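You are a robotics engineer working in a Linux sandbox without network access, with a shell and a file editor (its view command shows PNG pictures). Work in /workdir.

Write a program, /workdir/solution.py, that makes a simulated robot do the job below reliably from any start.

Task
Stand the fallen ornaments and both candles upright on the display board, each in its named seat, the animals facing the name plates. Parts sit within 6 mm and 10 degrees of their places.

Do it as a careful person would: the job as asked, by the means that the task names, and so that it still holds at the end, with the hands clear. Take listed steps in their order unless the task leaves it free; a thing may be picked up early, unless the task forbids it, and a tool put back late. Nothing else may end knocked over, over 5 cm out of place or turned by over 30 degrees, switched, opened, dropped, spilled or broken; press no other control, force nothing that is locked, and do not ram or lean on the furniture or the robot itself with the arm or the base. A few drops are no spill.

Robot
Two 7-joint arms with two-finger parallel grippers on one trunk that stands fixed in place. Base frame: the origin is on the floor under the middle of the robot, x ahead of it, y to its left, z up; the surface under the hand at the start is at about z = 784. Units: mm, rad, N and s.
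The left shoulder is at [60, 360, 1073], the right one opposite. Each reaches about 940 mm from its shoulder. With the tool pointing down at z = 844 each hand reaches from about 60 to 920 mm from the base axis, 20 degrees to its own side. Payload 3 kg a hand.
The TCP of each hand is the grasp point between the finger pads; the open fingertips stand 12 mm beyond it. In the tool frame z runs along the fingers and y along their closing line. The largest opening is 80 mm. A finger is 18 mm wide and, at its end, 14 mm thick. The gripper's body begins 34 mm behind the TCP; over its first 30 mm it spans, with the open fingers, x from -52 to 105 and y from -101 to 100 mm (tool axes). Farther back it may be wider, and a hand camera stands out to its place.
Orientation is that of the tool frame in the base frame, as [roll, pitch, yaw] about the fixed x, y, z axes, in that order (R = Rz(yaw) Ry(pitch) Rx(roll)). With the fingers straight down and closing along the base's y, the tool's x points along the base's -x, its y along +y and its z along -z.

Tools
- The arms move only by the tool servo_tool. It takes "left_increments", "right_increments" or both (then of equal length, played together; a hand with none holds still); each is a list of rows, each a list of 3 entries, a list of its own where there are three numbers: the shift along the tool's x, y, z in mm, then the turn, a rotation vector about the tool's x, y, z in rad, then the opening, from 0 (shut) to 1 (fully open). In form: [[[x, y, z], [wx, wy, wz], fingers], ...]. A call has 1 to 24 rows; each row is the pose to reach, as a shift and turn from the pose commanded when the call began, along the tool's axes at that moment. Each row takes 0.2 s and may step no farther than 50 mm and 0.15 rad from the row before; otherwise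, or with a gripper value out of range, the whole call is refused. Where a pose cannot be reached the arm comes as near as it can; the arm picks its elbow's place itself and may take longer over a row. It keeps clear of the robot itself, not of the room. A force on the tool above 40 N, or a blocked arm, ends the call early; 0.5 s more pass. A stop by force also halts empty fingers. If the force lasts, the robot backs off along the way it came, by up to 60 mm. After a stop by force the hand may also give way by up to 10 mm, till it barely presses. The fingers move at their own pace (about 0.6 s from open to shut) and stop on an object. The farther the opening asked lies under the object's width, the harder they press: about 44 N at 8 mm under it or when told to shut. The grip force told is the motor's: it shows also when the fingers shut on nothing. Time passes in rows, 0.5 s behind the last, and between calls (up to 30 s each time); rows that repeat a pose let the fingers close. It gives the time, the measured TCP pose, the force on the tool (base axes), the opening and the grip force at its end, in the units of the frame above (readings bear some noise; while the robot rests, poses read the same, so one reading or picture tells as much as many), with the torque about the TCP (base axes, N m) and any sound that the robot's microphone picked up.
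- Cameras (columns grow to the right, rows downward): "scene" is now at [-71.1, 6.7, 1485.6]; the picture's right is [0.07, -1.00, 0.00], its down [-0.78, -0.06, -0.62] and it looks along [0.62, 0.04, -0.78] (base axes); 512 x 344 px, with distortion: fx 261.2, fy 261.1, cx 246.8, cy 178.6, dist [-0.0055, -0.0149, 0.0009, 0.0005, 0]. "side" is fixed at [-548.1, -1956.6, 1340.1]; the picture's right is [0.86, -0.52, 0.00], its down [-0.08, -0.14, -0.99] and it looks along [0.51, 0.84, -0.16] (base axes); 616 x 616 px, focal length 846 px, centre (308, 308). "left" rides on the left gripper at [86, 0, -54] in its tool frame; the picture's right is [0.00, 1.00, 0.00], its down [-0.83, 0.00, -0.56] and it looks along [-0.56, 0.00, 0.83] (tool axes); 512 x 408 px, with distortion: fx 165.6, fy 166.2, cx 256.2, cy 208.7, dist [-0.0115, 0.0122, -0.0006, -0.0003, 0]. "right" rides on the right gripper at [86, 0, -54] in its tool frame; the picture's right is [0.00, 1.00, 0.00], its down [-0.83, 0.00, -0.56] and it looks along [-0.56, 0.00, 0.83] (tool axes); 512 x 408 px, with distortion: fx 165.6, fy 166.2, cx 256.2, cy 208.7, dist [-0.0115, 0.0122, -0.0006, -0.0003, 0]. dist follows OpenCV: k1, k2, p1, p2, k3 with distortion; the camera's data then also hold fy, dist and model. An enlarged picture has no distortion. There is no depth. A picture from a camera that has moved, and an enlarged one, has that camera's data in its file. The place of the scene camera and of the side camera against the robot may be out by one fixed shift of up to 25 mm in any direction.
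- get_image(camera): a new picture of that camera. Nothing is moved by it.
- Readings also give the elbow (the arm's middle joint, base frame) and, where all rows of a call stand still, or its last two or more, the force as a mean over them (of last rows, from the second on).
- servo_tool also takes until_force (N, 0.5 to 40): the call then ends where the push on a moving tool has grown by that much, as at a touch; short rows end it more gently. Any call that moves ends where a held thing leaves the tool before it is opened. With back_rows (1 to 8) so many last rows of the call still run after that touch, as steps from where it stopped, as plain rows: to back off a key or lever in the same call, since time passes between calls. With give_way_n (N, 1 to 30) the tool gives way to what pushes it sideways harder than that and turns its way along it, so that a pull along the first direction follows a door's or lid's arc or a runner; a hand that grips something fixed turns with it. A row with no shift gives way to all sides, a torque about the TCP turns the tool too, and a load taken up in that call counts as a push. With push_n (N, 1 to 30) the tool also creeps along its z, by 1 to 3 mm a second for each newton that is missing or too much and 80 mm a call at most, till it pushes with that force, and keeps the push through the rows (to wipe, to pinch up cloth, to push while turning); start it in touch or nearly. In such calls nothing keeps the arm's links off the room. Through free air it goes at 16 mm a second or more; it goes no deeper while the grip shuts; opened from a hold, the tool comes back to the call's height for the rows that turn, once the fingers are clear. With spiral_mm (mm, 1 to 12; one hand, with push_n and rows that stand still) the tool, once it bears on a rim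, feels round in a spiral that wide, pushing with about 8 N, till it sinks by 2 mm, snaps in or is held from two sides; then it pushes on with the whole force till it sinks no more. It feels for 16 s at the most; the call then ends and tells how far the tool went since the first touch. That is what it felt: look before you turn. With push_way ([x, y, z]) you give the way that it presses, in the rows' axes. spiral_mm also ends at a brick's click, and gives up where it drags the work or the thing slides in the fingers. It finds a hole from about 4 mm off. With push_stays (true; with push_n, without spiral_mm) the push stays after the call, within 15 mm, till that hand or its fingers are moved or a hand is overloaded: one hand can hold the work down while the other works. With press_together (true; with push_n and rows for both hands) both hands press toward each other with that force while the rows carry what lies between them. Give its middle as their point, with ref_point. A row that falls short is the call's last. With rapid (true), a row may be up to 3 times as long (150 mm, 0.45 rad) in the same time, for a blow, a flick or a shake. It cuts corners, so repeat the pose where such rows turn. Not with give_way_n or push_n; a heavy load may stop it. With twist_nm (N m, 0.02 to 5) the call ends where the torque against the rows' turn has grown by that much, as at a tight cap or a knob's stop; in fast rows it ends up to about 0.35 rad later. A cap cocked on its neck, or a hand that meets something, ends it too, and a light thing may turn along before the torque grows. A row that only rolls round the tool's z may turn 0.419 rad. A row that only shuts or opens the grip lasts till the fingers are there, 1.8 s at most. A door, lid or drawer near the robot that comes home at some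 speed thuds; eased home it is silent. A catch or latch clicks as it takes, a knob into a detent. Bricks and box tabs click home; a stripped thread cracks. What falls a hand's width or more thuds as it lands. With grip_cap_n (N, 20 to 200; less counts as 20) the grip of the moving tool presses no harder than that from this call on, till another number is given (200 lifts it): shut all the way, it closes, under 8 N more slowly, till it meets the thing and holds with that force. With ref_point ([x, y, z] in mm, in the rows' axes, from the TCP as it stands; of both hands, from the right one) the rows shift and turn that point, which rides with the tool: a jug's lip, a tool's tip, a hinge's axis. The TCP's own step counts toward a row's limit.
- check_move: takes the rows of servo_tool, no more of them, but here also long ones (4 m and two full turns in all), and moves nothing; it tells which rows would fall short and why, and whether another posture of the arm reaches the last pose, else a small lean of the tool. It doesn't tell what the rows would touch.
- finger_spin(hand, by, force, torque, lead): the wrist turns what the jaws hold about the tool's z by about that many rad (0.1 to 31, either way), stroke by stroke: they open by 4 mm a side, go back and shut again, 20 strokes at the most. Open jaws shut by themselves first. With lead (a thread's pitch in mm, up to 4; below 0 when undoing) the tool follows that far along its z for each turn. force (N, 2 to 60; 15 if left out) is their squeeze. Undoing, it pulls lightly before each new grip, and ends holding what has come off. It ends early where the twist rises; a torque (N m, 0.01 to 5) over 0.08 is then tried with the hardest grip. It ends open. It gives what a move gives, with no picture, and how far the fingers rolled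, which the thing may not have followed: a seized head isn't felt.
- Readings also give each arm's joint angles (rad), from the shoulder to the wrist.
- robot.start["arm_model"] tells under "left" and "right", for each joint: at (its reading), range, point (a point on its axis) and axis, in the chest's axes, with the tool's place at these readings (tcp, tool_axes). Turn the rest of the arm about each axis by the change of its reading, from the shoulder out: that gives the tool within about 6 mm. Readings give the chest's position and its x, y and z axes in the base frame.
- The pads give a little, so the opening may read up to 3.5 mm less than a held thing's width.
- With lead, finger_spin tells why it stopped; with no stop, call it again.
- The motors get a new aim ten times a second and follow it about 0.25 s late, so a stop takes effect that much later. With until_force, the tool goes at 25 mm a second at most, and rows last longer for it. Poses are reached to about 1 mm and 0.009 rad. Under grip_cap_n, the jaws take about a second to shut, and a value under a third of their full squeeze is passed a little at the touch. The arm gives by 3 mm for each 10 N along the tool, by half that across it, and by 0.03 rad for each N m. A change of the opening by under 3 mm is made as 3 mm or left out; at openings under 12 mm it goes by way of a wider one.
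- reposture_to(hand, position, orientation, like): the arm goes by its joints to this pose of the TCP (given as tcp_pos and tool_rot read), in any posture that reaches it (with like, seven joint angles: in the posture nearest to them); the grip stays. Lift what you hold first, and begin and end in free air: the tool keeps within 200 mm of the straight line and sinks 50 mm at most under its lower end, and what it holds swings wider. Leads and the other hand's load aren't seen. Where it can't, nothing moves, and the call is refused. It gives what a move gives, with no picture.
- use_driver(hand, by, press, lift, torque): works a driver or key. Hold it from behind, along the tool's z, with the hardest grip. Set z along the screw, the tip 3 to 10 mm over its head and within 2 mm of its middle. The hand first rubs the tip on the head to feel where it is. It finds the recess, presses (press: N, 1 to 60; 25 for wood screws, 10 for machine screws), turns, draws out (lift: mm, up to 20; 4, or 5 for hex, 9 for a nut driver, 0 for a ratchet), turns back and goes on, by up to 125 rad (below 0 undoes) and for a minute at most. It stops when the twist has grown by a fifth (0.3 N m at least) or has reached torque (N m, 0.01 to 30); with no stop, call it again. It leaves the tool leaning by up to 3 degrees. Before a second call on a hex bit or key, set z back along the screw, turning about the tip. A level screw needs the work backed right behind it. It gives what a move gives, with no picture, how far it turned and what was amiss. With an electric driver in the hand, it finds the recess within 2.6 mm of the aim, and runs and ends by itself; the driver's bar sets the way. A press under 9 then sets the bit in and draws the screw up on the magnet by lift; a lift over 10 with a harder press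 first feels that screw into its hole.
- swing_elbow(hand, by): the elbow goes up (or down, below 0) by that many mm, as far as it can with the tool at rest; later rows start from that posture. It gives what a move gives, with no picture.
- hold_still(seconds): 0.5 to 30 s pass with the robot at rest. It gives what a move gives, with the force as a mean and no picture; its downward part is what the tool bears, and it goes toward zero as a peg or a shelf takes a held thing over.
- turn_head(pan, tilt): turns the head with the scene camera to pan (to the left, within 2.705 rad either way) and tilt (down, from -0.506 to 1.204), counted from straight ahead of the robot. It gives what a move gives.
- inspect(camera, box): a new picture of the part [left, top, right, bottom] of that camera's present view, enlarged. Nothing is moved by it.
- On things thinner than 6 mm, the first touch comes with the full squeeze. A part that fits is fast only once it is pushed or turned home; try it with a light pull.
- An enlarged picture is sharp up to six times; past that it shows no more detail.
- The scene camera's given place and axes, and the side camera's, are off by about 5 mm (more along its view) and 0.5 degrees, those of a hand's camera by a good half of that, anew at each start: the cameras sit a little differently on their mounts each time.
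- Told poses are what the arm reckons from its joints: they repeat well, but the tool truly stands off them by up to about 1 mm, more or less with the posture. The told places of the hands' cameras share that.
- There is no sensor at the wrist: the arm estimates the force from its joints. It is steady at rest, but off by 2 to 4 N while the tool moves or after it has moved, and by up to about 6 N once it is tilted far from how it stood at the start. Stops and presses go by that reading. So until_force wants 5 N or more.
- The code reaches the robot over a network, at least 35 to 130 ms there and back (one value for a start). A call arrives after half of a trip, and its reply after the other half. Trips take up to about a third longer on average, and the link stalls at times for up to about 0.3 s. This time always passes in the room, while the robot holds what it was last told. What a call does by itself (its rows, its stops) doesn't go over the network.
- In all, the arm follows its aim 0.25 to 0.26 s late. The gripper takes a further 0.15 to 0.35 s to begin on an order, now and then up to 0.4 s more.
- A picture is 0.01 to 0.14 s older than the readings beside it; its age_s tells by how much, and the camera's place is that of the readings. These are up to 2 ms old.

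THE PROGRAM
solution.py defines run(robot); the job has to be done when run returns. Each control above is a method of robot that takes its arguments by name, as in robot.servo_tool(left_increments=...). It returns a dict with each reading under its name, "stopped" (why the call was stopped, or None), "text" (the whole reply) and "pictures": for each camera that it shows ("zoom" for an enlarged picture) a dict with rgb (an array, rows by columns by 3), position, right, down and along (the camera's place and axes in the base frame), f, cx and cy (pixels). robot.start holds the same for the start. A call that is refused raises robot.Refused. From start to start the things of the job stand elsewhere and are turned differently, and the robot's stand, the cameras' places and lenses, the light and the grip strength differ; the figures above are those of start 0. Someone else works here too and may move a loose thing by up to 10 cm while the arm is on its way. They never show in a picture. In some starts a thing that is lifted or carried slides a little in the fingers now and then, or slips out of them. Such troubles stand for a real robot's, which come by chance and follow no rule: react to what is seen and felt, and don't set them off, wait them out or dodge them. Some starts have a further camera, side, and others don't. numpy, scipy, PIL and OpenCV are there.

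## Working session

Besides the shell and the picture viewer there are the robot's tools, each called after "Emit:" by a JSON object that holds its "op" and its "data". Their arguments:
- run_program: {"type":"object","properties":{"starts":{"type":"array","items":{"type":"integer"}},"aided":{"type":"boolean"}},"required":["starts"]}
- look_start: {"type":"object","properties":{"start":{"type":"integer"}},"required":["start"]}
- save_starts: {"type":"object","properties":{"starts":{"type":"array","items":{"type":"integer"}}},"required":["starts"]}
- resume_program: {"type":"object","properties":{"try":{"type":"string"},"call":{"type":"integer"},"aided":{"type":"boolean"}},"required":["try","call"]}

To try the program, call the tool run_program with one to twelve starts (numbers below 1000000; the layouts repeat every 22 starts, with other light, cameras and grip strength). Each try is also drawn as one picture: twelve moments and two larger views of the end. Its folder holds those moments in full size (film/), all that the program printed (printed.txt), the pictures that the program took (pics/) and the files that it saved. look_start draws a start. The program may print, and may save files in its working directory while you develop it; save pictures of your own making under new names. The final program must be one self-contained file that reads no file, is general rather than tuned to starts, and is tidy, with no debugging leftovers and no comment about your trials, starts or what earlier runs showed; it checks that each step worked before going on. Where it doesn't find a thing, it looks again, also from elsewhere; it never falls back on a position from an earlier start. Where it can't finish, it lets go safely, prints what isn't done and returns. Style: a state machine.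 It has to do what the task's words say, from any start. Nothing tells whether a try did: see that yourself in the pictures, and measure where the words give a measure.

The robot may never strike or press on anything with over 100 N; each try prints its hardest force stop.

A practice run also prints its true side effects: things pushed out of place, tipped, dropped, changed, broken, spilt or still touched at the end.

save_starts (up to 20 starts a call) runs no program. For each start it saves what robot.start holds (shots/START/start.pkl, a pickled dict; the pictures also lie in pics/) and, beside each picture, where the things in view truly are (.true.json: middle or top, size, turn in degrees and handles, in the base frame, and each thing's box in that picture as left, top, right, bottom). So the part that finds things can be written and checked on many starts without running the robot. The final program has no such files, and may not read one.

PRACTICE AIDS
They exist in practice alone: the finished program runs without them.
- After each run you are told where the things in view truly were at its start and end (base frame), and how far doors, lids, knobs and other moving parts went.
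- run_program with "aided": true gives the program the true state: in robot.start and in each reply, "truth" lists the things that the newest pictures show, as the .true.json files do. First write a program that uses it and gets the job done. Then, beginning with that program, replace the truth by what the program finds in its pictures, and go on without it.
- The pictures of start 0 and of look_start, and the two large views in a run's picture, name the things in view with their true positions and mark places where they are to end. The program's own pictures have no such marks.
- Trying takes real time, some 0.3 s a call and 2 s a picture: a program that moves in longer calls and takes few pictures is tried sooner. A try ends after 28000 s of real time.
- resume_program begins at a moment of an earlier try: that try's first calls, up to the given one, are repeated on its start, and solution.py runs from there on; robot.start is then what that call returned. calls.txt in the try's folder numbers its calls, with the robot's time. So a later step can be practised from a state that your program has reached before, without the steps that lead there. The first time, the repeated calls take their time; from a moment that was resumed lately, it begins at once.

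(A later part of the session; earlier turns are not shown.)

```bash
cd /workdir && cat src/80_skills.py src/90_job.py
```

```text
# ------------------------------------------------------------------ handling

RIM_HEIGHT = 4.7
RIM_SEARCH = ((0, 0), (0, 0), (2.5, 0), (-2.5, 0), (0, 2), (0, -2))


def grip(hand, thing, grasp, frame):
    """Shuts the fingers on the thing at this pose, and checks by their opening that they hold it as meant."""
    width = hand.shut()
    least = 0.6 * thing.shape.least_width if grasp.rough else grasp.width - 9
    if not least < width < min(grasp.width + 6, grasp.opening - 3):
        raise Trouble(f"the {hand.name} hand met {width:.0f} mm in place of the {thing.name}'s {grasp.width:.0f} mm")
    off = apply(inverse(frame @ grasp.tool), hand.tool[:3, 3]) * (1, 0, 1)
    hand.load, hand.grasp = thing, Grasp(grasp.tool @ pose(None, off), grasp.width)


def close_in(hand, thing, goal):
    if hand.line(backed(goal, 45), 10, PULL_N) or hand.feel(goal) > 4:
        raise Trouble(f"the {hand.name} hand met something on its way to the {thing.name}")


def pick_up(thing, reach, views):
    """Grips the thing. Returns False, without touching it, if a last look calls for another plan."""
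    hand, grasp, shape = reach.hand, reach.grasp, thing.shape
    cell = hand.cell
    hand.other.park()
    hand.open(grasp.opening)
    reach.enter()
    views.insert(0, zoom_on(cell.cameras[hand.name], shape, thing.pose))
    locate(cell, thing, views)
    place = nearest(shape.variants(thing.pose), reach.place)
    goal = place @ grasp.tool
    if departs(goal, reach.goal, 8, 8) or clearance(pick_obstacles(cell, thing), approaches(goal[None]), grasp.opening)[0] < 0:
        return False
    thing.failed_grips.append(goal)
    close_in(hand, thing, goal)
    grip(hand, thing, grasp, place)
    thing.failed_grips.pop()
    thing.pose, thing.seat, thing.picked_at = None, None, place
    thing.picks += 1
    return True


def measure_load(hand, helper):
    """Sees how the held thing sits in the fingers, with the hand's own camera and one that looks from the side."""
    views = [zoom_on(camera, hand.load.shape, hand.load_pose) for camera in (helper, hand.cell.cameras[hand.name])]
    frame = fit_held(hand.load.shape, hand.load_pose, backed(hand.tool, -PAD_MIDDLE), views, hand.cell.screens())
    hand.grasp = Grasp(inverse(frame) @ hand.tool, hand.grasp.width)
    return views


def hand_over(gives):
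    """Passes the held thing to the other hand. Returns False if it has moved in the fingers too far for this plan."""
    giver, taker, grasp = gives.hand, gives.takes.hand, gives.takes.grasp
    thing, planned = giver.load, giver.grasp
    giver.travel(gives.joints[-1], gives.goal)
    taker.open(grasp.opening)
    gives.takes.enter()
    measure_load(giver, giver.cell.cameras[taker.name])
    goal = giver.load_pose @ grasp.tool
    if departs(giver.grasp.tool, planned.tool, 12, 15) or passing_gap(giver.grasp, grasp, inverse(giver.tool) @ goal) < 1:
        return False
    close_in(taker, thing, goal)
    grip(taker, thing, grasp, giver.load_pose)
    let_go(giver)
    taker.check({"stopped": None})
    return True


def let_go(hand):
    """Opens the fingers and draws the hand back along them."""
    opening = hand.grasp.opening
    hand.load = hand.grasp = None
    hand.open(opening)
    hand.line(backed(hand.tool, APPROACH), 6, PULL_N)


def post_watch(holder, goal):
    """Brings the other hand's camera to watch a setting down; if there is no room, the head's has to do."""
    reach = plan_watch(holder, goal)
    if reach:
        reach.hand.open(OPENING)
        reach.enter()
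    return holder.cell.cameras[reach.hand.name if reach else "scene"]


def lower(hand, goal):
    """Feels down to the goal and a little beyond. Returns how far above it the held thing came to bear."""
    hand.settle(shifted(goal, Z * (POCKET_DEPTH + 4)))
    hand.feel(shifted(goal, -Z * 7), 2)
    return hand.tool[2, 3] - goal[2, 3]


def set_down(reach):
    """Sets the held thing on the reach's place and returns the views of it there.

    Returns None, still holding it, if it or the board has moved too far for this plan.
    """
    hand, thing, place, seat = reach.hand, reach.hand.load, reach.place, reach.seat
    cell = hand.cell
    hand.other.park()
    reach.enter()
    watcher = post_watch(hand, reach.goal)
    if not board_stays(cell, overview(cell)):
        return None
    for attempt, aside in enumerate(RIM_SEARCH):
        for height in (HOVER, 16, 13)[bool(attempt):]:
            if hand.line(shifted(place @ hand.grasp.tool, Z * height), 6, PULL_N):
                raise Trouble(f"the {thing.name} met something on its way down")
            believed = hand.load_pose
            measure_load(hand, watcher)
            goal = place @ hand.grasp.tool
            if departs(goal, reach.goal, 15, 15) or clearance(cell.obstacles(hand), descents(goal[None]), hand.grasp.opening)[0] < 0:
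                return None
            if height < HOVER and not departs(believed, hand.load_pose, 1.2, 2):
                break
        height = lower(hand, shifted(goal, (*aside, 0)))
        measure_load(hand, watcher)
        if not seat or (height < RIM_HEIGHT and sits_in(cell, seat, hand.load_pose)):
            thing.pose = hand.load_pose
            let_go(hand)
            return [zoom_on(camera, thing.shape, thing.pose) for camera in (watcher, cell.cameras[hand.name])]
        hand.line(shifted(hand.tool, Z * 8), 4, PULL_N)
    raise Trouble(f"the {thing.name} does not go into its seat")


def shift_aside(hand):
    """Lifts the gripped thing a little and lays it down farther from the others."""
    thing, start = hand.load, hand.tool
    reach = plan_shifting(hand, thing, hand.grasp, thing.picked_at)
    if reach:
        shift = (reach.place - thing.picked_at)[:3, 3]
        hand.line(shifted(start, Z * 12 + shift * (0.5, 0, 0)), 4, PULL_N)
        hand.line(shifted(start, Z * 12 + shift), 5, PULL_N)
        hand.feel(shifted(hand.tool, Z * (start[2, 3] - hand.tool[2, 3])), 2)
    thing.pose = shifted(thing.picked_at, (hand.tool - start)[:3, 3] * (1, 1, 0))
    let_go(hand)


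def sits_in(cell, seat, frame):
    """Whether a thing at this pose stands in the seat: in place, facing the right way, with no foot on the rim."""
    off = inverse(nearest(seat.poses(cell.board), frame)) @ frame
    feet = apply(off, border(np.zeros(3), seat.half - 4, seat.round)[0])
    return not departs(off, np.eye(4), 5, 180 if seat.round else 8) and is_upright(off) and feet[:, 2].max() < RIM_HEIGHT


def check_seat(cell, thing, views):
    """Measures whether the thing stands in a free seat of its name, and notes that seat."""
    thing.seat = None
    for seat in cell.free_seats(thing) if is_upright(thing.pose) else ():
        if difference(seat.poses(cell.board)[0], thing.pose)[0] < 12 and sits_in(
                cell, seat, fit(thing.shape, thing.pose, views, SEATED_PLAY, cell.screens(thing))):
            thing.seat = seat
    return thing.seat is not None


# --------------------------------------------------------- the state machine

MOST_TROUBLES, MOST_PICKS, MOST_SHIFTS, MOST_REPLANS = 30, 9, 3, 4
WAYS_TO_SEAT, LAY, SHIFT = ("seat", "stand", "pass"), ("lay",), ("shift",)
POT_ROOM = 40.0


class Job:
    """Each state is a method that does one step, checks it and returns the next state."""

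    def __init__(self, robot):
        self.cell = Cell(robot)
        self.aligned = False
        self.thing = self.purposes = self.views = self.reach = None
        self.replans = self.troubles = 0

    @property
    def holder(self):
        return next((hand for hand in self.cell.hands.values() if hand.load), None)

    def run(self):
        state = self.align
        while state:
            try:
                state = state()
            except Trouble as trouble:
                print(f"{state.__name__}: {trouble}")
                self.troubles += 1
                if self.thing:
                    self.thing.setbacks += 1
                state = self.recover if self.troubles < MOST_TROUBLES else self.finish

    def align(self):
        align_cameras(self.cell)
        self.aligned = True
        return self.survey

    def survey(self):
        self.thing = None
        survey(self.cell)
        return self.choose

    def agenda(self):
        """What to try next, the best first: things, each with the purposes to pick it up for."""
        waiting = [thing for thing in self.cell.placed()
                   if not thing.seat and thing.setbacks < MOST_SETBACKS and thing.picks < MOST_PICKS]
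        small, pots = ([thing for thing in waiting if thing.shape.leafy == leafy] for leafy in (False, True))
        in_the_way = [pot for pot in pots if not pot.shifts
                      and any(ball_gaps(thing.balls[None], pot.balls)[0] < POT_ROOM for thing in small)]
        rounds = ((in_the_way, SHIFT), (small, WAYS_TO_SEAT), (pots if small else [], SHIFT), (small, LAY), (small, SHIFT),
                  (pots, WAYS_TO_SEAT), (pots, LAY))
        return [(thing, purposes) for things, purposes in rounds for thing in things
                if purposes != SHIFT or thing.shifts < MOST_SHIFTS]

    def choose(self):
        looks = {}
        for self.thing, self.purposes in self.agenda():
            self.views = looks[self.thing] = looks.get(self.thing) or examine(self.cell, self.thing)
            if check_seat(self.cell, self.thing, self.views):
                return self.survey
            self.reach, self.replans = plan_pick(self.cell, self.thing, self.purposes), 0
            if self.reach:
                return self.pick
        lost = [thing for thing in self.cell.things if thing.pose is None and thing.setbacks < MOST_SETBACKS]
        return self.survey if lost else self.finish

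    def count_replan(self):
        self.replans += 1
        if self.replans > MOST_REPLANS:
            self.replans = 0
            raise Trouble(f"no plan for the {self.thing.name} holds")

    def pick(self):
        if not pick_up(self.thing, self.reach, self.views):
            self.count_replan()
            self.reach = plan_pick(self.cell, self.thing, self.purposes)
            return self.pick if self.reach else self.choose
        self.purposes = (self.reach.purpose,)
        return self.shift if self.reach.purpose == "shift" else self.lift

    def shift(self):
        self.thing.shifts += 1
        shift_aside(self.holder)
        return self.recover

    def lift(self):
        self.holder.withdraw()
        return self.route

    def route(self):
        """Plans where the held thing goes next, as it now sits in the fingers."""
        hand, thing = self.holder, self.thing
        purposes = LAY if thing.setbacks >= MOST_SETBACKS else ("seat", *self.purposes, *WAYS_TO_SEAT, "lay")
        for purpose in dict.fromkeys(purposes):
            if purpose != "shift" and np.isfinite(purpose_cost(thing.shape, hand.grasp, purpose)):
                self.reach = plan_onward(hand, thing, hand.grasp, purpose, thing.picked_at)
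                if self.reach:
                    return self.pass_on if purpose == "pass" else self.place
        return self.abandon

    def pass_on(self):
        if hand_over(self.reach):
            self.purposes = ("stand",)
        else:
            self.count_replan()
        self.holder.other.park()
        return self.route

    def place(self):
        self.views = set_down(self.reach)
        if self.views:
            return self.verify
        self.count_replan()
        self.holder.other.park()
        return self.lift

    def verify(self):
        cell, thing = self.cell, self.thing
        locate(cell, thing, self.views)
        if self.reach.seat:
            if not check_seat(cell, thing, self.views):
                raise Trouble(f"the {thing.name} does not stand in its seat")
            print(f"the {thing.name} stands in its seat")
        return self.survey

    def abandon(self):
        """Lowers the held thing straight down until it bears on something, and lets go."""
        hand = self.holder
        hand.feel(shifted(hand.tool, Z * (TABLE_HEIGHT - 5 - self.thing.shape.lowest(hand.load_pose))))
        self.thing.pose = hand.load_pose
        let_go(hand)
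        raise Trouble(f"there was no way on for the {self.thing.name}")

    def recover(self):
        """Frees the hands, and goes on with what one of them holds or else with a new look round."""
        for hand in self.cell.hands.values():
            if hand.lost_load:
                hand.load = hand.grasp = None
            if not hand.load and hand.fingers == 0:
                hand.open(max(hand.width + 12, 30))
        for hand in sorted(self.cell.hands.values(), key=lambda hand: hand.load is not None) if self.cell.board is not None else ():
            hand.withdraw()
        if not self.holder:
            return self.survey if self.aligned else self.align
        self.holder.other.park()
        return self.lift if self.thing.setbacks < MOST_SETBACKS + 2 else self.abandon

    def finish(self):
        """Lets go, takes the hands clear and tells what is not done."""
        steps = [self.abandon] * bool(self.holder)
        steps += [self.cell.park_hands, *(hand.park for hand in self.cell.hands.values())] * self.aligned
        for step in steps:
            try:
                step()
            except Trouble as trouble:
                print(f"finish: {trouble}")
        undone = [thing.name for thing in self.cell.things if not thing.seat]
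        print("Not done: " + ", ".join(undone) if undone else "All things stand in their seats.")


def run(robot):
    Job(robot).run()
```

```bash
cd /workdir && cp -r src /tmp/src_bak_029b && PYTHONPATH=tools python3 - <<'EOF'
from sub import *
sub('src/30_arm.py', '''    def refine(self, tools, joints, rounds, relax):''', '''    def load_gap(self, tools, links, load):
        """Clearance of a load (balls in the tool frame) from the arm itself, at each of its outlines."""
        own = np.concatenate([links[:, :-4], np.tile(self.column, (len(links), 1, 1))], 1)
        own = np.einsum("nji,nkj->nki", tools[:, :3, :3], own[..., :3] - tools[:, None, :3, 3]), own[..., 3:]
        return ball_gaps(np.concatenate(own, 2), load)

    def refine(self, tools, joints, rounds, relax):''')
between('src/40_hand.py', '''        if load is not None:
            load = move_balls(tools, load)''', '''    def detours(self''', '''        if load is not None:
            gap = np.minimum(gap, np.minimum(obstacles.ball_gap(move_balls(tools, load)), self.arm.load_gap(tools, links, load)))
        return gap

    def way_free(self, a, b, obstacles, margin):
        joints = np.linspace(a, b, int(np.abs(b - a).max() / 0.045) + 2)
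        load = self.load_balls()
        return all((self.gap(part, obstacles, self.width, load) >= margin(part)).all()
                   for part in (joints[2::5], joints) if len(part))

''')
EOF
sed -n '/def gap/,/def hop/p' src/40_hand.py; cat tools/sub.py
```

```text
    def gap(self, joints, obstacles, opening, load=None):
        """Clearance of the whole arm and of a load (balls in the tool frame) at each posture."""
        tools, links = self.arm.outline(joints)
        gap = np.minimum(obstacles.hand_gap(tools, opening), obstacles.ball_gap(links))
        gap = np.minimum(gap, ball_gaps(move_balls(tools, Gripper.at(opening).points[::3]), self.arm.column))
        if load is not None:
            gap = np.minimum(gap, np.minimum(obstacles.ball_gap(move_balls(tools, load)), self.arm.load_gap(tools, links, load)))
        return gap

    def way_free(self, a, b, obstacles, margin):
        joints = np.linspace(a, b, int(np.abs(b - a).max() / 0.045) + 2)
        load = self.load_balls()
        return all((self.gap(part, obstacles, self.width, load) >= margin(part)).all()
                   for part in (joints[2::5], joints) if len(part))

    def detours(self, start, goal, count, spread):
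        """Postures that put the tool above or beside its straight way."""
        mix = np.clip(self.random.uniform(-0.2, 1.2, (count, 1)), 0, 1)
        joints = start + (goal - start) * mix + self.random.normal(0, spread, (count, 7))
        tools = self.arm.outline(np.vstack([start, goal, joints]))[0]
        offsets = self.random.uniform((-200, -120, 0), (80, 120, 300), (count, 3)) * self.random.random((count, 1)) ** 0.7
        tools[2:, :3, 3] = tools[0, :3, 3] + (tools[1, :3, 3] - tools[0, :3, 3]) * mix + offsets
        joints, found = self.arm.refine(tools[2:], joints, 12, False)
        return joints[found]

    def find_way(self, goal, obstacles):
        """Postures to pass on a clear way to the goal: a lazily checked road map."""
        start, load = self.joints, self.load_balls()
        ends = self.gap(np.array([start, goal]), obstacles, self.width, load)
        margin = min(TRAVEL_MARGIN, ends.min() - 0.25 * abs(ends.min()) - 1)
        if self.way_free(start, goal, obstacles, margin):
            return [goal]
        for count, spread in ((50, 0.05), (120, 0.25), (240, 0.6)):
            nodes = np.vstack([start, goal, self.detours(start, goal, count, spread)])
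            gaps = self.gap(nodes, obstacles, self.width, load)
            usable = (gaps > margin + 3) | (np.arange(len(nodes)) < 2)
            nodes, toll = nodes[usable], np.maximum(0, 50 - gaps[usable]) / 100
            height = self.arm.outline(nodes)[0][:, 2, 3]
            toll += (height - height.min()) / (250 if self.load else 1000)
            length = cdist(*[nodes * (1.5, 1.5, 1, 1.2, 0.7, 0.7, 0.4)] * 2) + 0.2 + (toll[:, None] + toll[None]) / 2
            checked = set()
            for _ in range(3 * count):
                total, before = dijkstra(length, indices=0, return_predecessors=True)
                if not np.isfinite(total[1]):
                    break
                way = [1]
                while way[0] != 0:
                    way.insert(0, before[way[0]])
                for a, b in zip(way, way[1:]):
                    if (a, b) not in checked and not self.way_free(nodes[a], nodes[b], obstacles, margin):
                        length[a, b] = length[b, a] = 0
                        break
                    checked.add((a, b))
                else:
                    return list(nodes[way[1:]])
        raise Trouble(f"no clear way for the {self.name} hand")

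    def hop(self, a, b, tool=None):
def sub(f,a,b,n=1):
    f='/workdir/'+f; s=open(f).read(); assert s.count(a)>=1,(f,a); open(f,'w').write(s.replace(a,b) if n==0 else s.replace(a,b,n))
def between(f,a,b,new):
    f='/workdir/'+f; s=open(f).read(); i=s.index(a); j=s.index(b,i) if b else len(s); open(f,'w').write(s[:i]+new+s[j:])
```

```bash
cd /workdir && PYTHONPATH=tools python3 - <<'EOF'
from sub import *
between('src/30_arm.py', '''        own = np.concatenate([links[:, :-4]''', '''    def refine(self''', '''        own = np.concatenate([links[:, :-4], np.tile(self.column, (len(links), 1, 1))], 1)
        return ball_gaps(move_balls(inverse(tools), own), load)

''')
sub('src/10_geometry.py', '''    centres = apply(frames, balls[:, :3])
    return np.concatenate([centres, np.broadcast_to(balls[:, 3:], centres.shape[:-1] + (1,))], -1)''', '''    centres = apply(frames, balls[..., :3])
    return np.concatenate([centres, np.broadcast_to(balls[..., 3:], centres.shape[:-1] + (1,))], -1)''')
between('src/40_hand.py', '''        """Postures to pass on a clear way''', '''            nodes, toll = nodes[usable]''', '''        """Postures to pass on a clear way to the goal: a lazily checked road map. Only its ends may be tight."""
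        def margin(joints):
            widening = tight + 80 * np.abs(joints[:, None] - ends).max(2)
            return np.minimum(np.clip(widening.min(1), None, max(room, tight.min())), TRAVEL_MARGIN)

        start, load, room = self.joints, self.load_balls(), TRAVEL_MARGIN
        ends = np.array([start, goal])
        tight = self.gap(ends, obstacles, self.width, load)
        if tight[1] < -5:
            raise Trouble(f"the {self.name} hand's goal is not clear")
        tight -= 0.25 * np.abs(tight) + 1
        if self.way_free(start, goal, obstacles, margin):
            return [goal]
        for count, spread, room in ((50, 0.05, TRAVEL_MARGIN), (120, 0.25, 12), (240, 0.6, 3)):
            nodes = np.vstack([ends, self.detours(start, goal, count, spread)])
            gaps = self.gap(nodes, obstacles, self.width, load)
            usable = (gaps > margin(nodes) + 3) | (np.arange(len(nodes)) < 2)
''')
sub('src/40_hand.py', "return np.minimum(np.clip(widening.min(1), None, max(room, tight.min())), TRAVEL_MARGIN)", "return np.minimum(widening.min(1), np.clip(tight.min(), room, TRAVEL_MARGIN))")
sub('src/62_reach.py', '''def reaches(hand, ways, costs, obstacles, limit=192):
    """Yields those of the ways (n, k, 4, 4) that the arm can follow, roughly the cheapest first."""
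''', '''def reaches(hand, ways, costs, obstacles, limit=192, load=NOTHING):
    """Yields those of the ways (n, k, 4, 4) that the arm can follow, roughly the cheapest first."""
''')
sub('src/62_reach.py', '''        links = hand.arm.outline(joints.reshape(-1, 7))[1]
        effort += crowding(obstacles.ball_gap(links), 10, 45).reshape(effort.shape)
''', '''        tools, links = hand.arm.outline(joints.reshape(-1, 7))
        effort += crowding(np.minimum(obstacles.ball_gap(links), hand.arm.load_gap(tools, links, load)), 10, 45).reshape(effort.shape)
''')
sub('src/62_reach.py', '''            if obstacles.ball_gap(links).min() > 8 and own.min() > 20:''', '''            if min(obstacles.ball_gap(links).min(), hand.arm.load_gap(tools, links, load).min()) > 8 and own.min() > 20:''')
sub('src/10_geometry.py', '''HANDS = ("left", "right")
''', '''HANDS = ("left", "right")
NOTHING = np.array([(0, 0, -1e4, 0)])       # one ball (x, y, z, radius) far from everything
''')
EOF
grep -n "1e4" src/*.py; grep -n "load_balls\|load=" src/*.py
```

```text
src/10_geometry.py:26:NOTHING = np.array([(0, 0, -1e4, 0)])       # one ball (x, y, z, radius) far from everything
src/30_arm.py:45:        self.balls = np.vstack(list(balls) + [[(0, 0, -1e4, 0)]])
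src/66_search.py:54:    others = np.vstack([(0, 0, -1e4, 0)] + [move_balls(other.pose, other.shape.balls[other.shape.balls[:, 3] < 17])
src/70_plans.py:35:    others = np.vstack([(0, 0, -1e4, 0), *cell.screens(thing)])
src/70_plans.py:82:    others, obstacles = np.vstack([(0, 0, -1e4, 0), *cell.screens(thing)]), cell.obstacles(hand, thing, parked=True)
src/40_hand.py:52:    def load_balls(self):
src/40_hand.py:63:            balls.append(move_balls(tools[0], self.load_balls()))
src/40_hand.py:66:    def gap(self, joints, obstacles, opening, load=None):
src/40_hand.py:77:        load = self.load_balls()
src/40_hand.py:97:        start, load, room = self.joints, self.load_balls(), TRAVEL_MARGIN
src/40_hand.py:207:        obstacles, load = self.cell.obstacles(self), self.load_balls()
src/62_reach.py:26:def reaches(hand, ways, costs, obstacles, limit=192, load=NOTHING):
src/64_survey.py:86:    screens = cell.screens() + [move_balls(hand.tool, hand.load_balls()) for hand in cell.hands.values() if hand.load]
```

```bash
cd /workdir && PYTHONPATH=tools python3 - <<'EOF'
from sub import *
sub('src/30_arm.py', "np.vstack(list(balls) + [[(0, 0, -1e4, 0)]])", "np.vstack([*balls, NOTHING])")
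sub('src/66_search.py', '''    others = np.vstack([(0, 0, -1e4, 0)] + [move_balls(other.pose, other.shape.balls[other.shape.balls[:, 3] < 17])
                                            for other in cell.placed(thing)])''', '''    others = np.vstack([NOTHING] + [move_balls(other.pose, other.shape.balls[other.shape.balls[:, 3] < 17])
                                    for other in cell.placed(thing)])''')
sub('src/70_plans.py', "np.vstack([(0, 0, -1e4, 0), *cell.screens(thing)])", "np.vstack([NOTHING, *cell.screens(thing)])", 0)
sub('src/70_plans.py', "reach = next(reaches(hand, ways, costs, obstacles, 48), None)", "reach = next(reaches(hand, ways, costs, obstacles, 48, grasp.carried(thing.shape)), None)")
sub('src/70_plans.py', "reaches(giver, giving, costs, obstacles, 24), 6)", "reaches(giver, giving, costs, obstacles, 24, grasp.carried(thing.shape)), 6)")
sub('src/70_plans.py', '''            takes = next(reaches(taker, way, crowding(clearance(arms, way, other.opening), 8, 20), arms), None)''',
'''            held = Obstacles(arms.boxes.boxes, [arms.balls, move_balls(frames[gives.number], thing.shape.foliage)])
            takes = next(reaches(taker, way, crowding(clearance(arms, way, other.opening), 8, 20), held), None)''')
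sub('src/35_shapes.py', '''    @functools.cached_property
    def headroom(self):''', '''    def carried(self, shape):
        """The balls of a thing that is held like this, in the tool frame."""
        return move_balls(inverse(self.tool), shape.balls)

    @functools.cached_property
    def headroom(self):''')
sub('src/40_hand.py', '''        """The balls of the held thing in the tool frame."""
        return move_balls(inverse(self.grasp.tool), self.load.shape.balls) if self.load else None''', '''        return self.grasp.carried(self.load.shape) if self.load else None''')
EOF
cat dev/play.py; cat dev/trace.py; cat dev/offline.py | head -120
```

```text
BASE=None
FRESH={0: [295.0, 262.0], 1: [358.0, 244.0], 2: [332.0, 271.0], 3: [325.0, 271.0], 4: [303.0, 298.0], 5: [366.0, 312.0], 6: [324.0, 255.0], 7: [350.0, 326.0], 8: [371.0, 313.0], 9: [309.0, 250.0], 10: [327.0, 318.0], 11: [311.0, 321.0], 12: [354.0, 245.0], 13: [375.0, 291.0], 14: [339.0, 314.0], 15: [359.0, 255.0], 16: [347.0, 238.0], 17: [309.0, 303.0], 18: [313.0, 235.0], 19: [320.0, 315.0], 20: [370.0, 256.0], 21: [354.0, 322.0]}
def layout(n):
    global BASE
    if BASE is None:
        d=load_rec('016_start13'); BASE=d['views'][-1]['things'],json.load(open('/workdir/shots/13/pics/000_scene.true.json'))['things']
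    c=Cell(FakeRobot(n)); T={}
    for f in glob.glob(f'/workdir/shots/{n}/pics/*.true.json'):
        for t in json.load(open(f))['things']: T[t['name'],t.get('tilt',0)<10]=t
    by=T['display board',True]['centre'][1]; c.board=c.room=pose(None,(518,by,801))
    for t,(name,p) in zip(c.things,BASE[0]):
        key={'spray':'room spray bottle','candle':'gold candle','flowers':'artificial flower pot'}.get(name,'toy '+name); up=p[2,2]>.7
        a=[x for x in BASE[1] if x['name']==key and (x['tilt']<10)==up][0]; b=T[key,up]
        t.pose=pose(turn(Z,b['yaw']-a['yaw']),b['centre'])@pose(None,-np.array(a['centre']))@p
    F=T.get(('air freshener',True)); c.freshener=c.board@pose(None,(*(np.array(FRESH[n])+(4,3)),-17))
    for h in c.hands.values(): c.robot.set(h.name,h.arm.outline(h.home[None])[0][0],h.home)
    c.readings.update(c.robot.r); return c,F is not None
def say(r):
    return f"{r.hand.name[0]} {r.purpose} c{r.cost:.1f} at{apply(r.grasp.tool,(0,0,12)).round()} dir{r.grasp.tool[:3,2].round(1)} lean{r.grasp.lean:.0f}/{math.degrees(math.acos(min(1,-r.goal[2,2]))):.0f} w{r.grasp.width:.0f}"
def play(n):
    c,F=layout(n); print('start',n,'freshener',F); j=Job(c.robot); j.cell=c
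    for k in range(20):
        t0=time.time()
        for t,p in j.agenda():
            r=plan_pick(c,t,p)
            if r: break
            print('   --',t.name,p)
        else: break
        o=plan_onward(r.hand,t,r.grasp,r.purpose,r.place); s=say(r); t.picks+=1
        if r.purpose=='shift': t.shifts+=1; s+=f' {(o.place-t.pose)[:3,3]}'
        if r.purpose=='pass':
            g=o.takes.grasp; s+=f" -> at{apply(g.tool,(0,0,12)).round()} dir{g.tool[:3,2].round(1)} gap{passing_gap(r.grasp,g,inverse(r.grasp.tool)@g.tool):.0f} pc{partners(t.shape,r.grasp)[0][0]:.1f} c{o.cost:.1f}"; o=plan_seating(r.hand.other,t,g)
        print('  ',t.name,' '.join(s.split()),f'on{o.cost:.1f} {time.time()-t0:.1f}s'); t.pose,t.seat=o.place,o.seat
    print('undone',[t.name for t in c.things if not t.seat])
for n in map(int,sys.argv[1:]): play(n); sys.stdout.flush()

# ---- development tracing
NAMES={'spray':'spray','candle':'gold candle','flowers':'flower pot'}
def truth_of(c,name,near):
    T=[x for x in c.readings.get('truth') or () if NAMES.get(name,name) in x['name']]
    return min(T,key=lambda x:np.linalg.norm(x['centre']-near)) if T else None
def vs_truth(c,name,frame):
    if frame is None: return None
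    ce=apply(frame,SHAPES[name].centre); x=truth_of(c,name,ce)
    return x and f"err{(ce-x['centre']).round(1)} tilt {math.degrees(math.acos(min(1,frame[2,2]))):.0f}/{x['tilt']} yaw {math.degrees(math.atan2(frame[1,0],frame[0,0])):.0f}/{x['yaw']}"
CALLS=[0]; T0=time.time()
_call=Cell.call
def _c(s,control,**a):
    CALLS[0]+=1; r=_call(s,control,**a)
    if r['stopped']: 
        h=a.get('hand') or ('left' if 'left_increments' in a else 'right')
        log('      stop',CALLS[0],control,h,r['stopped'][:70],np.array(r[h+'_tcp_pos']),np.array(r[h+'_contact_force']))
    snd=[l for l in r['text'].split('\n') if 'sound' in l.lower() or 'heard' in l.lower()]
    if snd: log('      SOUND',CALLS[0],snd)
    return r
Cell.call=_c
def wrap_state(name):
    f=getattr(Job,name)
    @functools.wraps(f)
    def g(s):
        TAG[0]=name+' '+(s.thing.name if s.thing else ''); t=time.process_time()
        log(f"{name} {s.thing.name if s.thing else ''} call {CALLS[0]} view {len(REC)} t {s.cell.readings['time_s']:.0f} real {time.time()-T0:.0f}")
        try: r=f(s)
        except Trouble as e: log('   TROUBLE',e); raise
        if name in('choose','route') and s.reach and r.__name__ in('pick','place','pass_on'):
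            q=s.reach; g_=q.grasp or (q.takes and q.takes.grasp)
            log('   plan',s.thing.name,q.hand.name,q.purpose or r.__name__,f'cost {q.cost:.1f}',six(q.goal).round(),g_ and f'at {g_.tool[:3,3].round()} lean {g_.lean:.0f} w {g_.width:.0f}')
        if name=='survey':
            log('   '+'; '.join(f"{t.name} {'SEAT' if t.seat else None if t.pose is None else t.centre.round()}" for t in s.cell.things))
        if name=='verify' and STOP_AFTER and s.thing.name==STOP_AFTER: return None
        return r
    setattr(Job,name,g)
for n in 'align survey choose pick shift lift route pass_on place verify abandon recover finish'.split(): wrap_state(n)
_locate=locate
def locate(cell,thing,views):
    old=thing.pose; _locate(cell,thing,views)
    log('   locate',thing.name,[v.number for v in views],np.array([agreement(thing.shape,thing.pose,v,cell.screens(thing)) for v in views]),'moved',np.array(difference(old,thing.pose,thing.shape.centre)),vs_truth(cell,thing.name,thing.pose))
_ml=measure_load
def measure_load(hand,*h):
    old=hand.load_pose; t=time.process_time(); v=_ml(hand,*h); d=inverse(hand.tool)@hand.load_pose@inverse(old)@hand.tool
    log('   load',hand.load.name,[x.number for x in v],np.array([agreement(hand.load.shape,hand.load_pose,x,hand.cell.screens()) for x in v]),'moved',six(d).round(1),vs_truth(hand.cell,hand.load.name,hand.load_pose),f'w {hand.width} {time.process_time()-t:.1f}s')
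    for x in v: REC[x.number]['fitted']=(hand.load.name,hand.load_pose)
    return v
_grip=grip
def grip(hand,thing,grasp,frame):
    log('   grip off',six(inverse(frame@grasp.tool)@hand.tool).round(1),'force',hand.reading('contact_force'))
    _grip(hand,thing,grasp,frame); log('   grip',hand.width,round(grasp.width,1),hand.reading('gripper_force'),hand.reading('contact_force'))
_lower=lower
def lower(hand,goal):
    r=_lower(hand,goal); log('   lower',round(r,1),six(inverse(goal)@hand.tool).round(1),hand.reading('contact_force')); return r
_cal=calibrate
def calibrate(board,views,bp,cp,screens=()):
    b,m=_cal(board,views,bp,cp,screens)
    if len(views)>1 or (bp is SLIDING_PLAY and m<.55): log('   board',[v.number for v in views],six(inverse(board)@b),round(m,2))
    return b,m
_an=anchored
def anchored(camera,view,shape,frame):
    e=view.told; v=_an(camera,view,shape,frame); REC[v.number]['anchor']=v.told@inverse(e); return v
_si=sits_in
def sits_in(cell,seat,frame):
    r=_si(cell,seat,frame); log('   sits',r,six(inverse(nearest(seat.poses(cell.board),frame))@frame).round(1),vs_truth(cell,seat.name,frame)); return r
_pw=plan_watch
def plan_watch(holder,goal):
    t=time.process_time(); r=_pw(holder,goal)
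    log('   watch',r and (round(r.cost,1),(apply(r.goal,holder.cell.cameras[r.hand.name].mount[:3,3])-goal[:3,3]).round()),f'{time.process_time()-t:.1f}s'); return r
_hop=Hand.hop
def hop(s,a,b,tool=None):
    try: r=_hop(s,a,b,tool)
    except Trouble as e:
        if not getattr(e,'told',0):
            e.told=1; o=s.cell.obstacles(s); g=lambda q:s.gap(np.array([q]),o,s.width,s.load_balls())[0].round()
            log('      HOPFAIL',s.name,a,b,s.joints,g(a),g(b),g(s.joints),'other',s.other.joints)
        raise
    if not r: log('      hop astray',s.name,b,s.joints)
    return r
Hand.hop=hop
_bs=board_stays
def board_stays(cell,view):
    b=cell.board; r=_bs(cell,view)
    if not r: log('   BOARD MOVED',six(inverse(b)@cell.board))
    return r
STOP_AFTER=None
def run(robot):
    j=Job(robot)
    try: j.run()
    finally: dump(j.cell); log('end',CALLS[0],len(REC),j.cell.readings['time_s'],time.time()-T0,time.process_time())
import pickle,sys,time,json,glob
sys.path.insert(0,'/workdir/tools')
from grid import grid
np.set_printoptions(precision=2,suppress=True,linewidth=200)
class OffCam:
    def __init__(s,name): s.cell=None; s.name=name; s.error=np.eye(4); s.cast=np.zeros(3); s.anchor=None; s.hand=name in HANDS
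def old_views(run,cams):
    out=[]
    for p in pickle.load(open(f'/workdir/runs/{run}/shots.pkl','rb')):
        if p['cam'] not in cams: continue
        boxes=[]
        for h,T,w in (('left',p['TL'],p['wl']),('right',p['TR'],p['wr'])): boxes+=(Gripper.at(w).in_view if h==p['cam'] else Gripper.at(w).boxes).moved(T)
        v=View(cams[p['cam']],p,boxes,np.vstack([move_balls(T,WRIST_BALLS) for T in (p['TL'],p['TR'])])); v.tag=p['tag']; v.rgb=p['rgb']; out.append(v)
    return out
def draw(v,pts,size=320,zoom=True,cols=None):
    uv=v.pixels(pts)
    if not len(uv): return np.zeros((size,size,3),np.uint8)
    c=(uv.min(0)+uv.max(0))/2; k=size/(np.ptp(uv,axis=0).max()*1.3)
    if not zoom: c=v.size/2; k=size/v.size.max()
    M=np.array([[k,0,size/2-k*c[0]],[0,k,size/2-k*c[1]]])
    im=cv2.warpAffine(v.rgb[:,:,::-1].copy(),M,(size,size),flags=cv2.INTER_CUBIC); im=cv2.convertScaleAbs(im,alpha=110/max(im.mean(),50))
    for i,u in enumerate(uv@M[:,:2].T+M[:,2]): cv2.circle(im,tuple((u*8).astype(int)),5,(255,0,255) if cols is None or cols[i] else (0,255,0),-1,cv2.LINE_AA,3)
    return im
def six(T): return np.r_[T[:3,3],Rotation.from_matrix(T[:3,:3]).as_euler('xyz',degrees=True)]
def load_rec(run,final=True):
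    d=pickle.load(open(sorted(glob.glob(f'/workdir/runs/{run}*/rec.pkl'),key=len)[0],'rb')); cams={n:OffCam(n) for n in('left','right','scene')}
    for n,c in cams.items(): c.error=d['errors'][n]; c.cast=d['casts'][n]
    d['cams']=cams; cc=Cell.__new__(Cell); cc.board=cc.room=d['board']
    for c in cams.values(): c.cell=cc
    def view(i):
        r=d['views'][i]; p=dict(r['picture']); p['rgb']=cv2.imdecode(p['jpg'],1)
        v=View(cams[r['cam']],p,[b for n,h in r['hands'].items() for b in (Gripper.at(h[1]).in_view if n==r['cam'] else Gripper.at(h[1]).boxes).moved(h[0])],r['balls']); v.rgb=p['rgb']; v.tag=r['tag']; v.rec=r; v.number=i; v.told=r.get('anchor',np.eye(4))@v.told; return v
    d['view']=view; d['tags']=[(r['cam'],r['tag']) for r in d['views']]
    d['of']=lambda tag,hand: [view(i) for i,(c,t) in enumerate(d['tags']) if t==tag and (c!='scene')==hand]
    return d
def known(d,i,name=None,k=0):
    r=d['views'][i]; P=[p for n,p in r['things'] if n==name]; return P[k]
def screens_of(d,i,name,k=0):
    r=d['views'][i]; skip=[j for j,(n,p) in enumerate(r['things']) if n==name][k]
    return [move_balls(p,SHAPES[n].balls) for j,(n,p) in enumerate(r['things']) if j!=skip and p is not None]
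def show(v,shape,frame,size=280,screens=()):
    p=shape.outline(frame,v.eye)[0]; return draw(v,p,size,cols=v.sees(p,screens))
def true_of(d,name):
    out={}
    for r in d['views']:
        for t in r['truth'] or ():
            if name in t['name'] and 'small' not in t['name'] and 'snuffer' not in t['name']: out[tuple(np.round(np.array(t['centre'])/30))]=t
    return list(out.values())
def cell_at(d,i,n=0):
    c=Cell(FakeRobot(n)); r=d['views'][i]; c.board=c.room=d['board']; c.freshener=r['freshener']
    for t,(_,p),s in zip(c.things,r['things'],r['seats']): t.pose=p; t.seat=None if s is None else SEATS[s]
    for h in c.hands.values(): c.robot.set(h.name,h.arm.outline(h.home[None])[0][0],h.home)
    c.readings.update(c.robot.r); return c
```

```bash
cd /workdir && cat dev/full.py; cat dev/record.py; grep -n "BOARD\|board" runs/029_start13/log.txt | cut -c1-200; sed -n '/view 7[0-9]/,+3p' runs/029_start13/log.txt | cut -c1-200 | head -40; tools/run.sh dev/full.py 029_start13 78 79 80 81
```

```text
d=load_rec(sys.argv[1]); ims=[]
for a in sys.argv[2:]:
    i=int(a); v=d['view'](i); im=v.rgb[:,:,::-1].copy(); im=(255*(im/255.)**.6).astype(np.uint8)
    k=620/im.shape[1]; im=cv2.resize(im,None,fx=k,fy=k,interpolation=cv2.INTER_AREA)
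    if 'fitted' in v.rec:
        name,f=v.rec['fitted']
        for q in ((v.pixels(SHAPES[name].outline(f,v.eye)[0])[::3]+.5)*k-.5): cv2.circle(im,tuple(np.clip(q*8,-9999,9999).astype(int)),7,(255,0,255),-1,cv2.LINE_AA,3)
    p=board_edges(d['board'],v.eye)[0]
    for q in ((v.pixels(p)+.5)*k-.5): cv2.circle(im,tuple(np.clip(q*8,-9999,9999).astype(int)),7,(0,255,255),-1,cv2.LINE_AA,3)
    cv2.putText(im,f"{i} {v.rec['cam']}",(3,14),0,.45,(0,255,255),1); ims.append(np.pad(im,((0,500-im.shape[0]),(0,621-im.shape[1]),(0,0))))
while len(ims)%2: ims.append(ims[0]*0)
cv2.imwrite('/workdir/viz/m.png',np.vstack([np.hstack(ims[i:i+2]) for i in range(0,len(ims),2)]))

import pickle,time
np.set_printoptions(precision=2,suppress=True,linewidth=200)
def six(T): return np.r_[T[:3,3],Rotation.from_matrix(T[:3,:3]).as_euler('xyz',degrees=True)]
REC=[]; TAG=['']; LOG=open('log.txt','w')
def log(*a): print(*a,file=LOG,flush=True)
_vi=View.__init__
def _vinit(s,camera,picture,boxes,balls):
    _vi(s,camera,picture,boxes,balls); c=camera.cell; s.number=len(REC)
    REC.append(dict(picture={**{k:picture[k] for k in('position','right','down','along','f','cx','cy')},'jpg':cv2.imencode('.jpg',picture['rgb'],[cv2.IMWRITE_JPEG_QUALITY,97,cv2.IMWRITE_JPEG_SAMPLING_FACTOR,cv2.IMWRITE_JPEG_SAMPLING_FACTOR_444])[1]},cam=camera.name,boxes=boxes,balls=balls,tag=TAG[0],
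      truth=c.readings.get('truth'),error=camera.error.copy(),cast=camera.cast.copy(),board=c.board,time=c.readings['time_s'],
      things=[(t.name,t.pose) for t in c.things],seats=[t.seat and SEATS.index(t.seat) for t in c.things],freshener=c.freshener,hands={n:(h.tool,h.width,h.joints,h.load and h.load.name,h.load and h.load_pose) for n,h in c.hands.items()}))
View.__init__=_vinit
def dump(c):
    pickle.dump(dict(views=REC,board=c.room,errors={n:k.error for n,k in c.cameras.items()},casts={n:k.cast for n,k in c.cameras.items()},
       start={k:v for k,v in c.robot.start.items() if k!='pictures'}),open('rec.pkl','wb'))
2:   board [1, 2, 3, 4, 5, 6, 7, 8, 9, 10] [-1.94 -1.74 -0.44  0.01 -0.01  0.01] 0.97
3:   board [12, 13, 14] [ 0.  0.  0. -0.  0.  0.] 0.99
114:   board [79, 80, 81] [ 8.6   3.36  0.   -0.   -0.   -0.96] 0.97
115:   board [79, 80, 81] [ 4.67 -0.62  0.   -0.   -0.   -0.97] 0.97
116:   board [79, 80, 81] [10.65 -1.79  0.   -0.   -0.   -1.21] 0.97
117:   board [79, 80, 81] [ 0.25 -0.01  0.   -0.   -0.   -0.03] 0.97
118:   BOARD MOVED [ 4.67 -0.62  0.   -0.   -0.   -0.97]
124:   board [83, 84, 85] [ 4.46  3.65  0.   -0.   -0.    0.01] 0.97
125:   board [83, 84, 85] [ 0.52 -0.33  0.   -0.   -0.   -0.  ] 0.97
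126:   board [83, 84, 85] [11.24 -2.2   0.   -0.   -0.   -1.06] 0.97
127:   board [83, 84, 85] [ 0.07  0.02  0.   -0.   -0.   -0.01] 0.97
137:   board [95, 96, 97] [ 3.51  0.77 -0.   -0.   -0.   -1.04] 0.96
138:   board [95, 96, 97] [-4.5   0.62 -0.   -0.   -0.    0.96] 0.96
139:   board [95, 96, 97] [-0.24  0.2  -0.   -0.   -0.    0.03] 0.96
140:   board [95, 96, 97] [ 0.01  0.   -0.   -0.   -0.   -0.  ] 0.96
141:   BOARD MOVED [-4.5   0.62 -0.   -0.   -0.    0.96]
389:   board [214] [ 0.16 -0.13  0.   -0.   -0.   -0.11] 0.53
verify lion call 223 view 74 t 323 real 389
   locate lion [72, 73] [0.89 0.81] moved [0.46 1.68] err[ 0.9 -0.7  0.5] tilt 0/0 yaw 180/180.0
   sits True [ 0.3 -0.5  1.6 -0.6  0.3 -0.4] err[ 0.9 -0.7  0.6] tilt 1/0 yaw 180/180.0
survey lion call 223 view 74 t 323 real 390
choose  call 229 view 75 t 335 real 401
   locate spray [76, 75] [0.85 0.51] moved [3.88 2.38] err[ 1.2  0.4 -1. ] tilt 90/90 yaw 96/-84.0
   plan spray left stand cost 5.0 [696.  75. 805. 180.   0.   6.] at [ 0.  0. 73.] lean 90 w 35
pick spray call 235 view 77 t 343 real 408
lift spray call 241 view 78 t 355 real 417
route spray call 242 view 78 t 357 real 420
   plan spray left place cost 0.8 [ 368.   -4.  857.   33.  -90. -123.] None
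place spray call 242 view 78 t 357 real 420
```

View /workdir/viz/m.png

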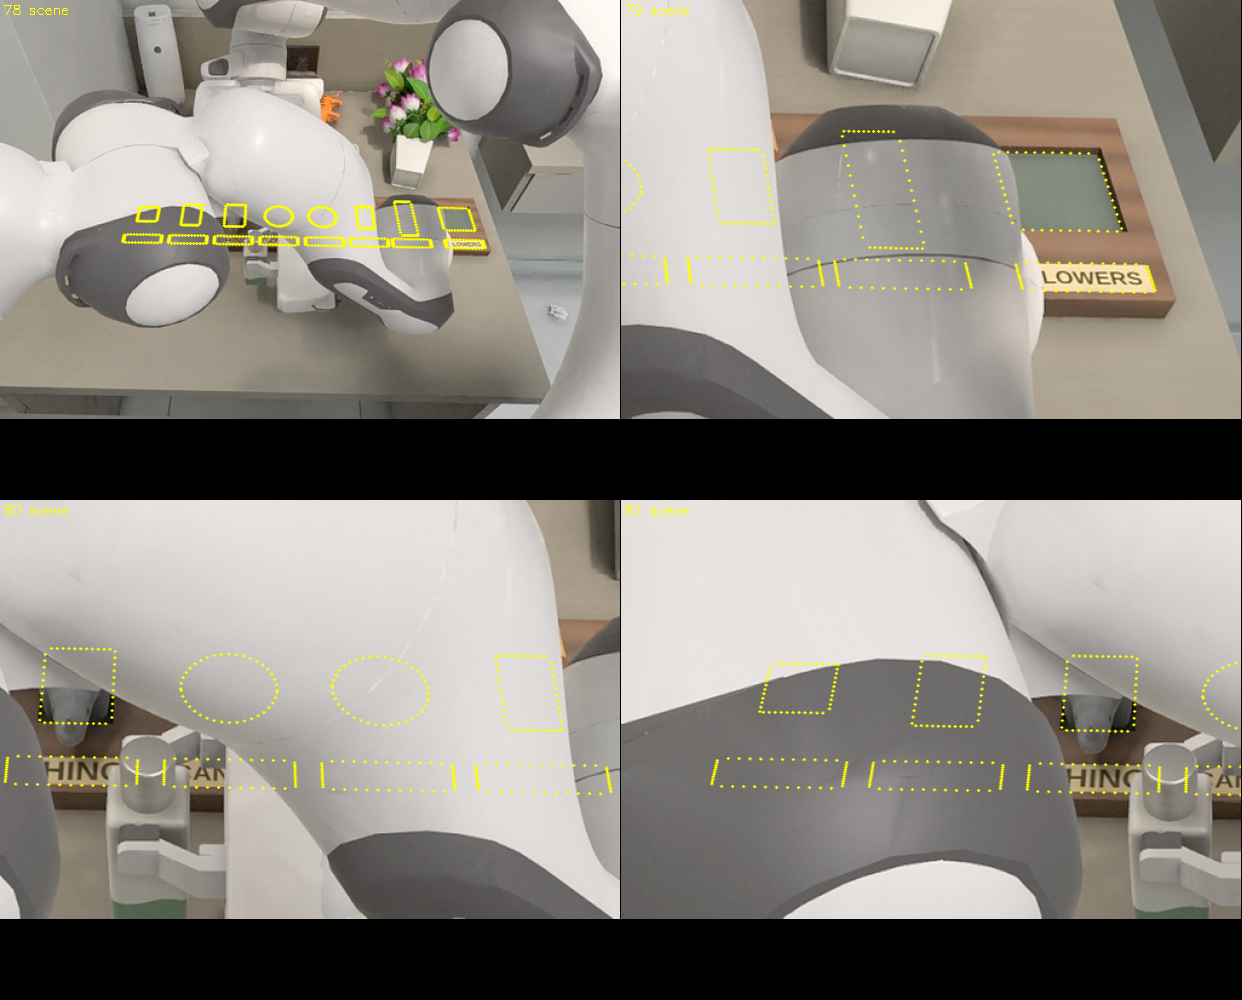

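```bash
cd /workdir && sed -n '108,145p' runs/029_start13/log.txt | cut -c1-200; cat > /tmp/bt.py <<'EOF'
d=load_rec('029_start13')
for i in (74,78,79,82,94,95,98):
    r=d['views'][i]; print(i,r['cam'],r['tag'],round(r['time']),[(t['centre'],t['yaw']) for t in r['truth'] if 'board' in t['name']], np.array(r['picture']['position']), six(r['board']))
EOF
tools/run.sh /tmp/bt.py
```

```text
   grip 35.0 35.2 23.9 [0.9, -0.2, -1.0]
lift spray call 241 view 78 t 355 real 417
route spray call 242 view 78 t 357 real 420
   plan spray left place cost 0.8 [ 368.   -4.  857.   33.  -90. -123.] None
place spray call 242 view 78 t 357 real 420
   watch (np.float64(2.9), array([254.,   1.,  87.])) 0.2s
   board [79, 80, 81] [ 8.6   3.36  0.   -0.   -0.   -0.96] 0.97
   board [79, 80, 81] [ 4.67 -0.62  0.   -0.   -0.   -0.97] 0.97
   board [79, 80, 81] [10.65 -1.79  0.   -0.   -0.   -1.21] 0.97
   board [79, 80, 81] [ 0.25 -0.01  0.   -0.   -0.   -0.03] 0.97
   BOARD MOVED [ 4.67 -0.62  0.   -0.   -0.   -0.97]
lift spray call 253 view 82 t 378 real 453
route spray call 253 view 82 t 378 real 453
   plan spray left place cost 0.4 [ 368.   -4.  857.   33.  -90. -123.] None
place spray call 253 view 82 t 378 real 453
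   watch (np.float64(2.9), array([254.,   1.,  87.])) 0.2s
   board [83, 84, 85] [ 4.46  3.65  0.   -0.   -0.    0.01] 0.97
   board [83, 84, 85] [ 0.52 -0.33  0.   -0.   -0.   -0.  ] 0.97
   board [83, 84, 85] [11.24 -2.2   0.   -0.   -0.   -1.06] 0.97
   board [83, 84, 85] [ 0.07  0.02  0.   -0.   -0.   -0.01] 0.97
   load spray [86, 87] [0.57 0.72] moved [-2.2 -0.7  0.5  2.5 -0.6  0. ] err[-0.2  0.4 -1.5] tilt 1/0 yaw 2/0.0 w 35.0 0.7s
   load spray [88, 89] [0.58 0.73] moved [-0.  -0.  -0.2  0.2 -0.1  0.1] err[-0.2  0.9 -1.1] tilt 0/0 yaw 0/-2.0 w 35.0 0.8s
      stop 270 servo_tool left stopped in row 9 (left hand): the force on the tool changed by as much [368.8  -4.9 858.3] [-0.8  0.2  2.3]
      stop 271 servo_tool left stopped in row 3 (left hand): the force on the tool changed by as much [368.8  -4.8 858.3] [-0.7  0.2  2.4]
   lower -0.5 [-0.5 -0.3  0.  -0.  -0.2  0.1] [-0.7, 0.2, 2.4]
   load spray [90, 91] [0.62 0.7 ] moved [-0.4  0.2  0.1 -1.4  0.3 -0.3] err[-0.6  0.4 -1.4] tilt 0/0 yaw -1/-3.0 w 35.0 0.8s
verify spray call 277 view 94 t 404 real 496
   locate spray [92, 93] [0.95 0.93] moved [1.75 0.72] err[-0.2 -0.3  0.2] tilt 0/0 yaw -2/-3.0
survey spray call 277 view 94 t 404 real 496
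   board [95, 96, 97] [ 3.51  0.77 -0.   -0.   -0.   -1.04] 0.96
   board [95, 96, 97] [-4.5   0.62 -0.   -0.   -0.    0.96] 0.96
   board [95, 96, 97] [-0.24  0.2  -0.   -0.   -0.    0.03] 0.96
   board [95, 96, 97] [ 0.01  0.   -0.   -0.   -0.   -0.  ] 0.96
   BOARD MOVED [-4.5   0.62 -0.   -0.   -0.    0.96]
   panda SEAT; rhino SEAT; lion SEAT; spray [369.  -5. 838.]; candle [827.  92. 810.]; candle [799. -65. 817.]; tiger [ 854. -158.  803.]; flowers [ 660. -308.  818.]
choose  call 288 view 98 t 419 real 515
   locate spray [99, 98] [0.83 0.77] moved [0.73 0.37] err[ 0.4 -0.2 -0.2] tilt 0/0 yaw -2/-3.0
   plan spray right seat cost 3.1 [ 369.   -5.  860. -180.    0.  -92.] at [ 0.  0. 76.] lean 0 w 35
74 scene survey lion 335 [] [ -73.4    2.2 1482.5] [518.43 -84.73 800.56   0.01  -0.01   0.01]
78 scene place spray 368 [([518.0, -85.0, 792.0], -90.0)] [ -73.5    2.2 1482.5] [518.43 -84.73 800.56   0.01  -0.01   0.01]
79 scene place spray 368 [([518.0, -85.0, 792.0], -90.0)] [ -73.5    2.2 1482.5] [518.43 -84.73 800.56   0.01  -0.01   0.01]
82 scene place spray 384 [([518.0, -85.0, 792.0], -90.0)] [ -73.5    2.3 1482.5] [523.1  -85.35 800.56   0.01  -0.01  -0.96]
94 scene survey spray 419 [] [ -73.5    2.2 1482.5] [523.1  -85.35 800.56   0.01  -0.01  -0.96]
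95 scene survey spray 419 [] [ -73.5    2.2 1482.5] [523.1  -85.35 800.56   0.01  -0.01  -0.96]
98 scene choose  419 [] [ -73.5    2.2 1482.5] [518.61 -84.66 800.56   0.01  -0.01  -0.  ]
```

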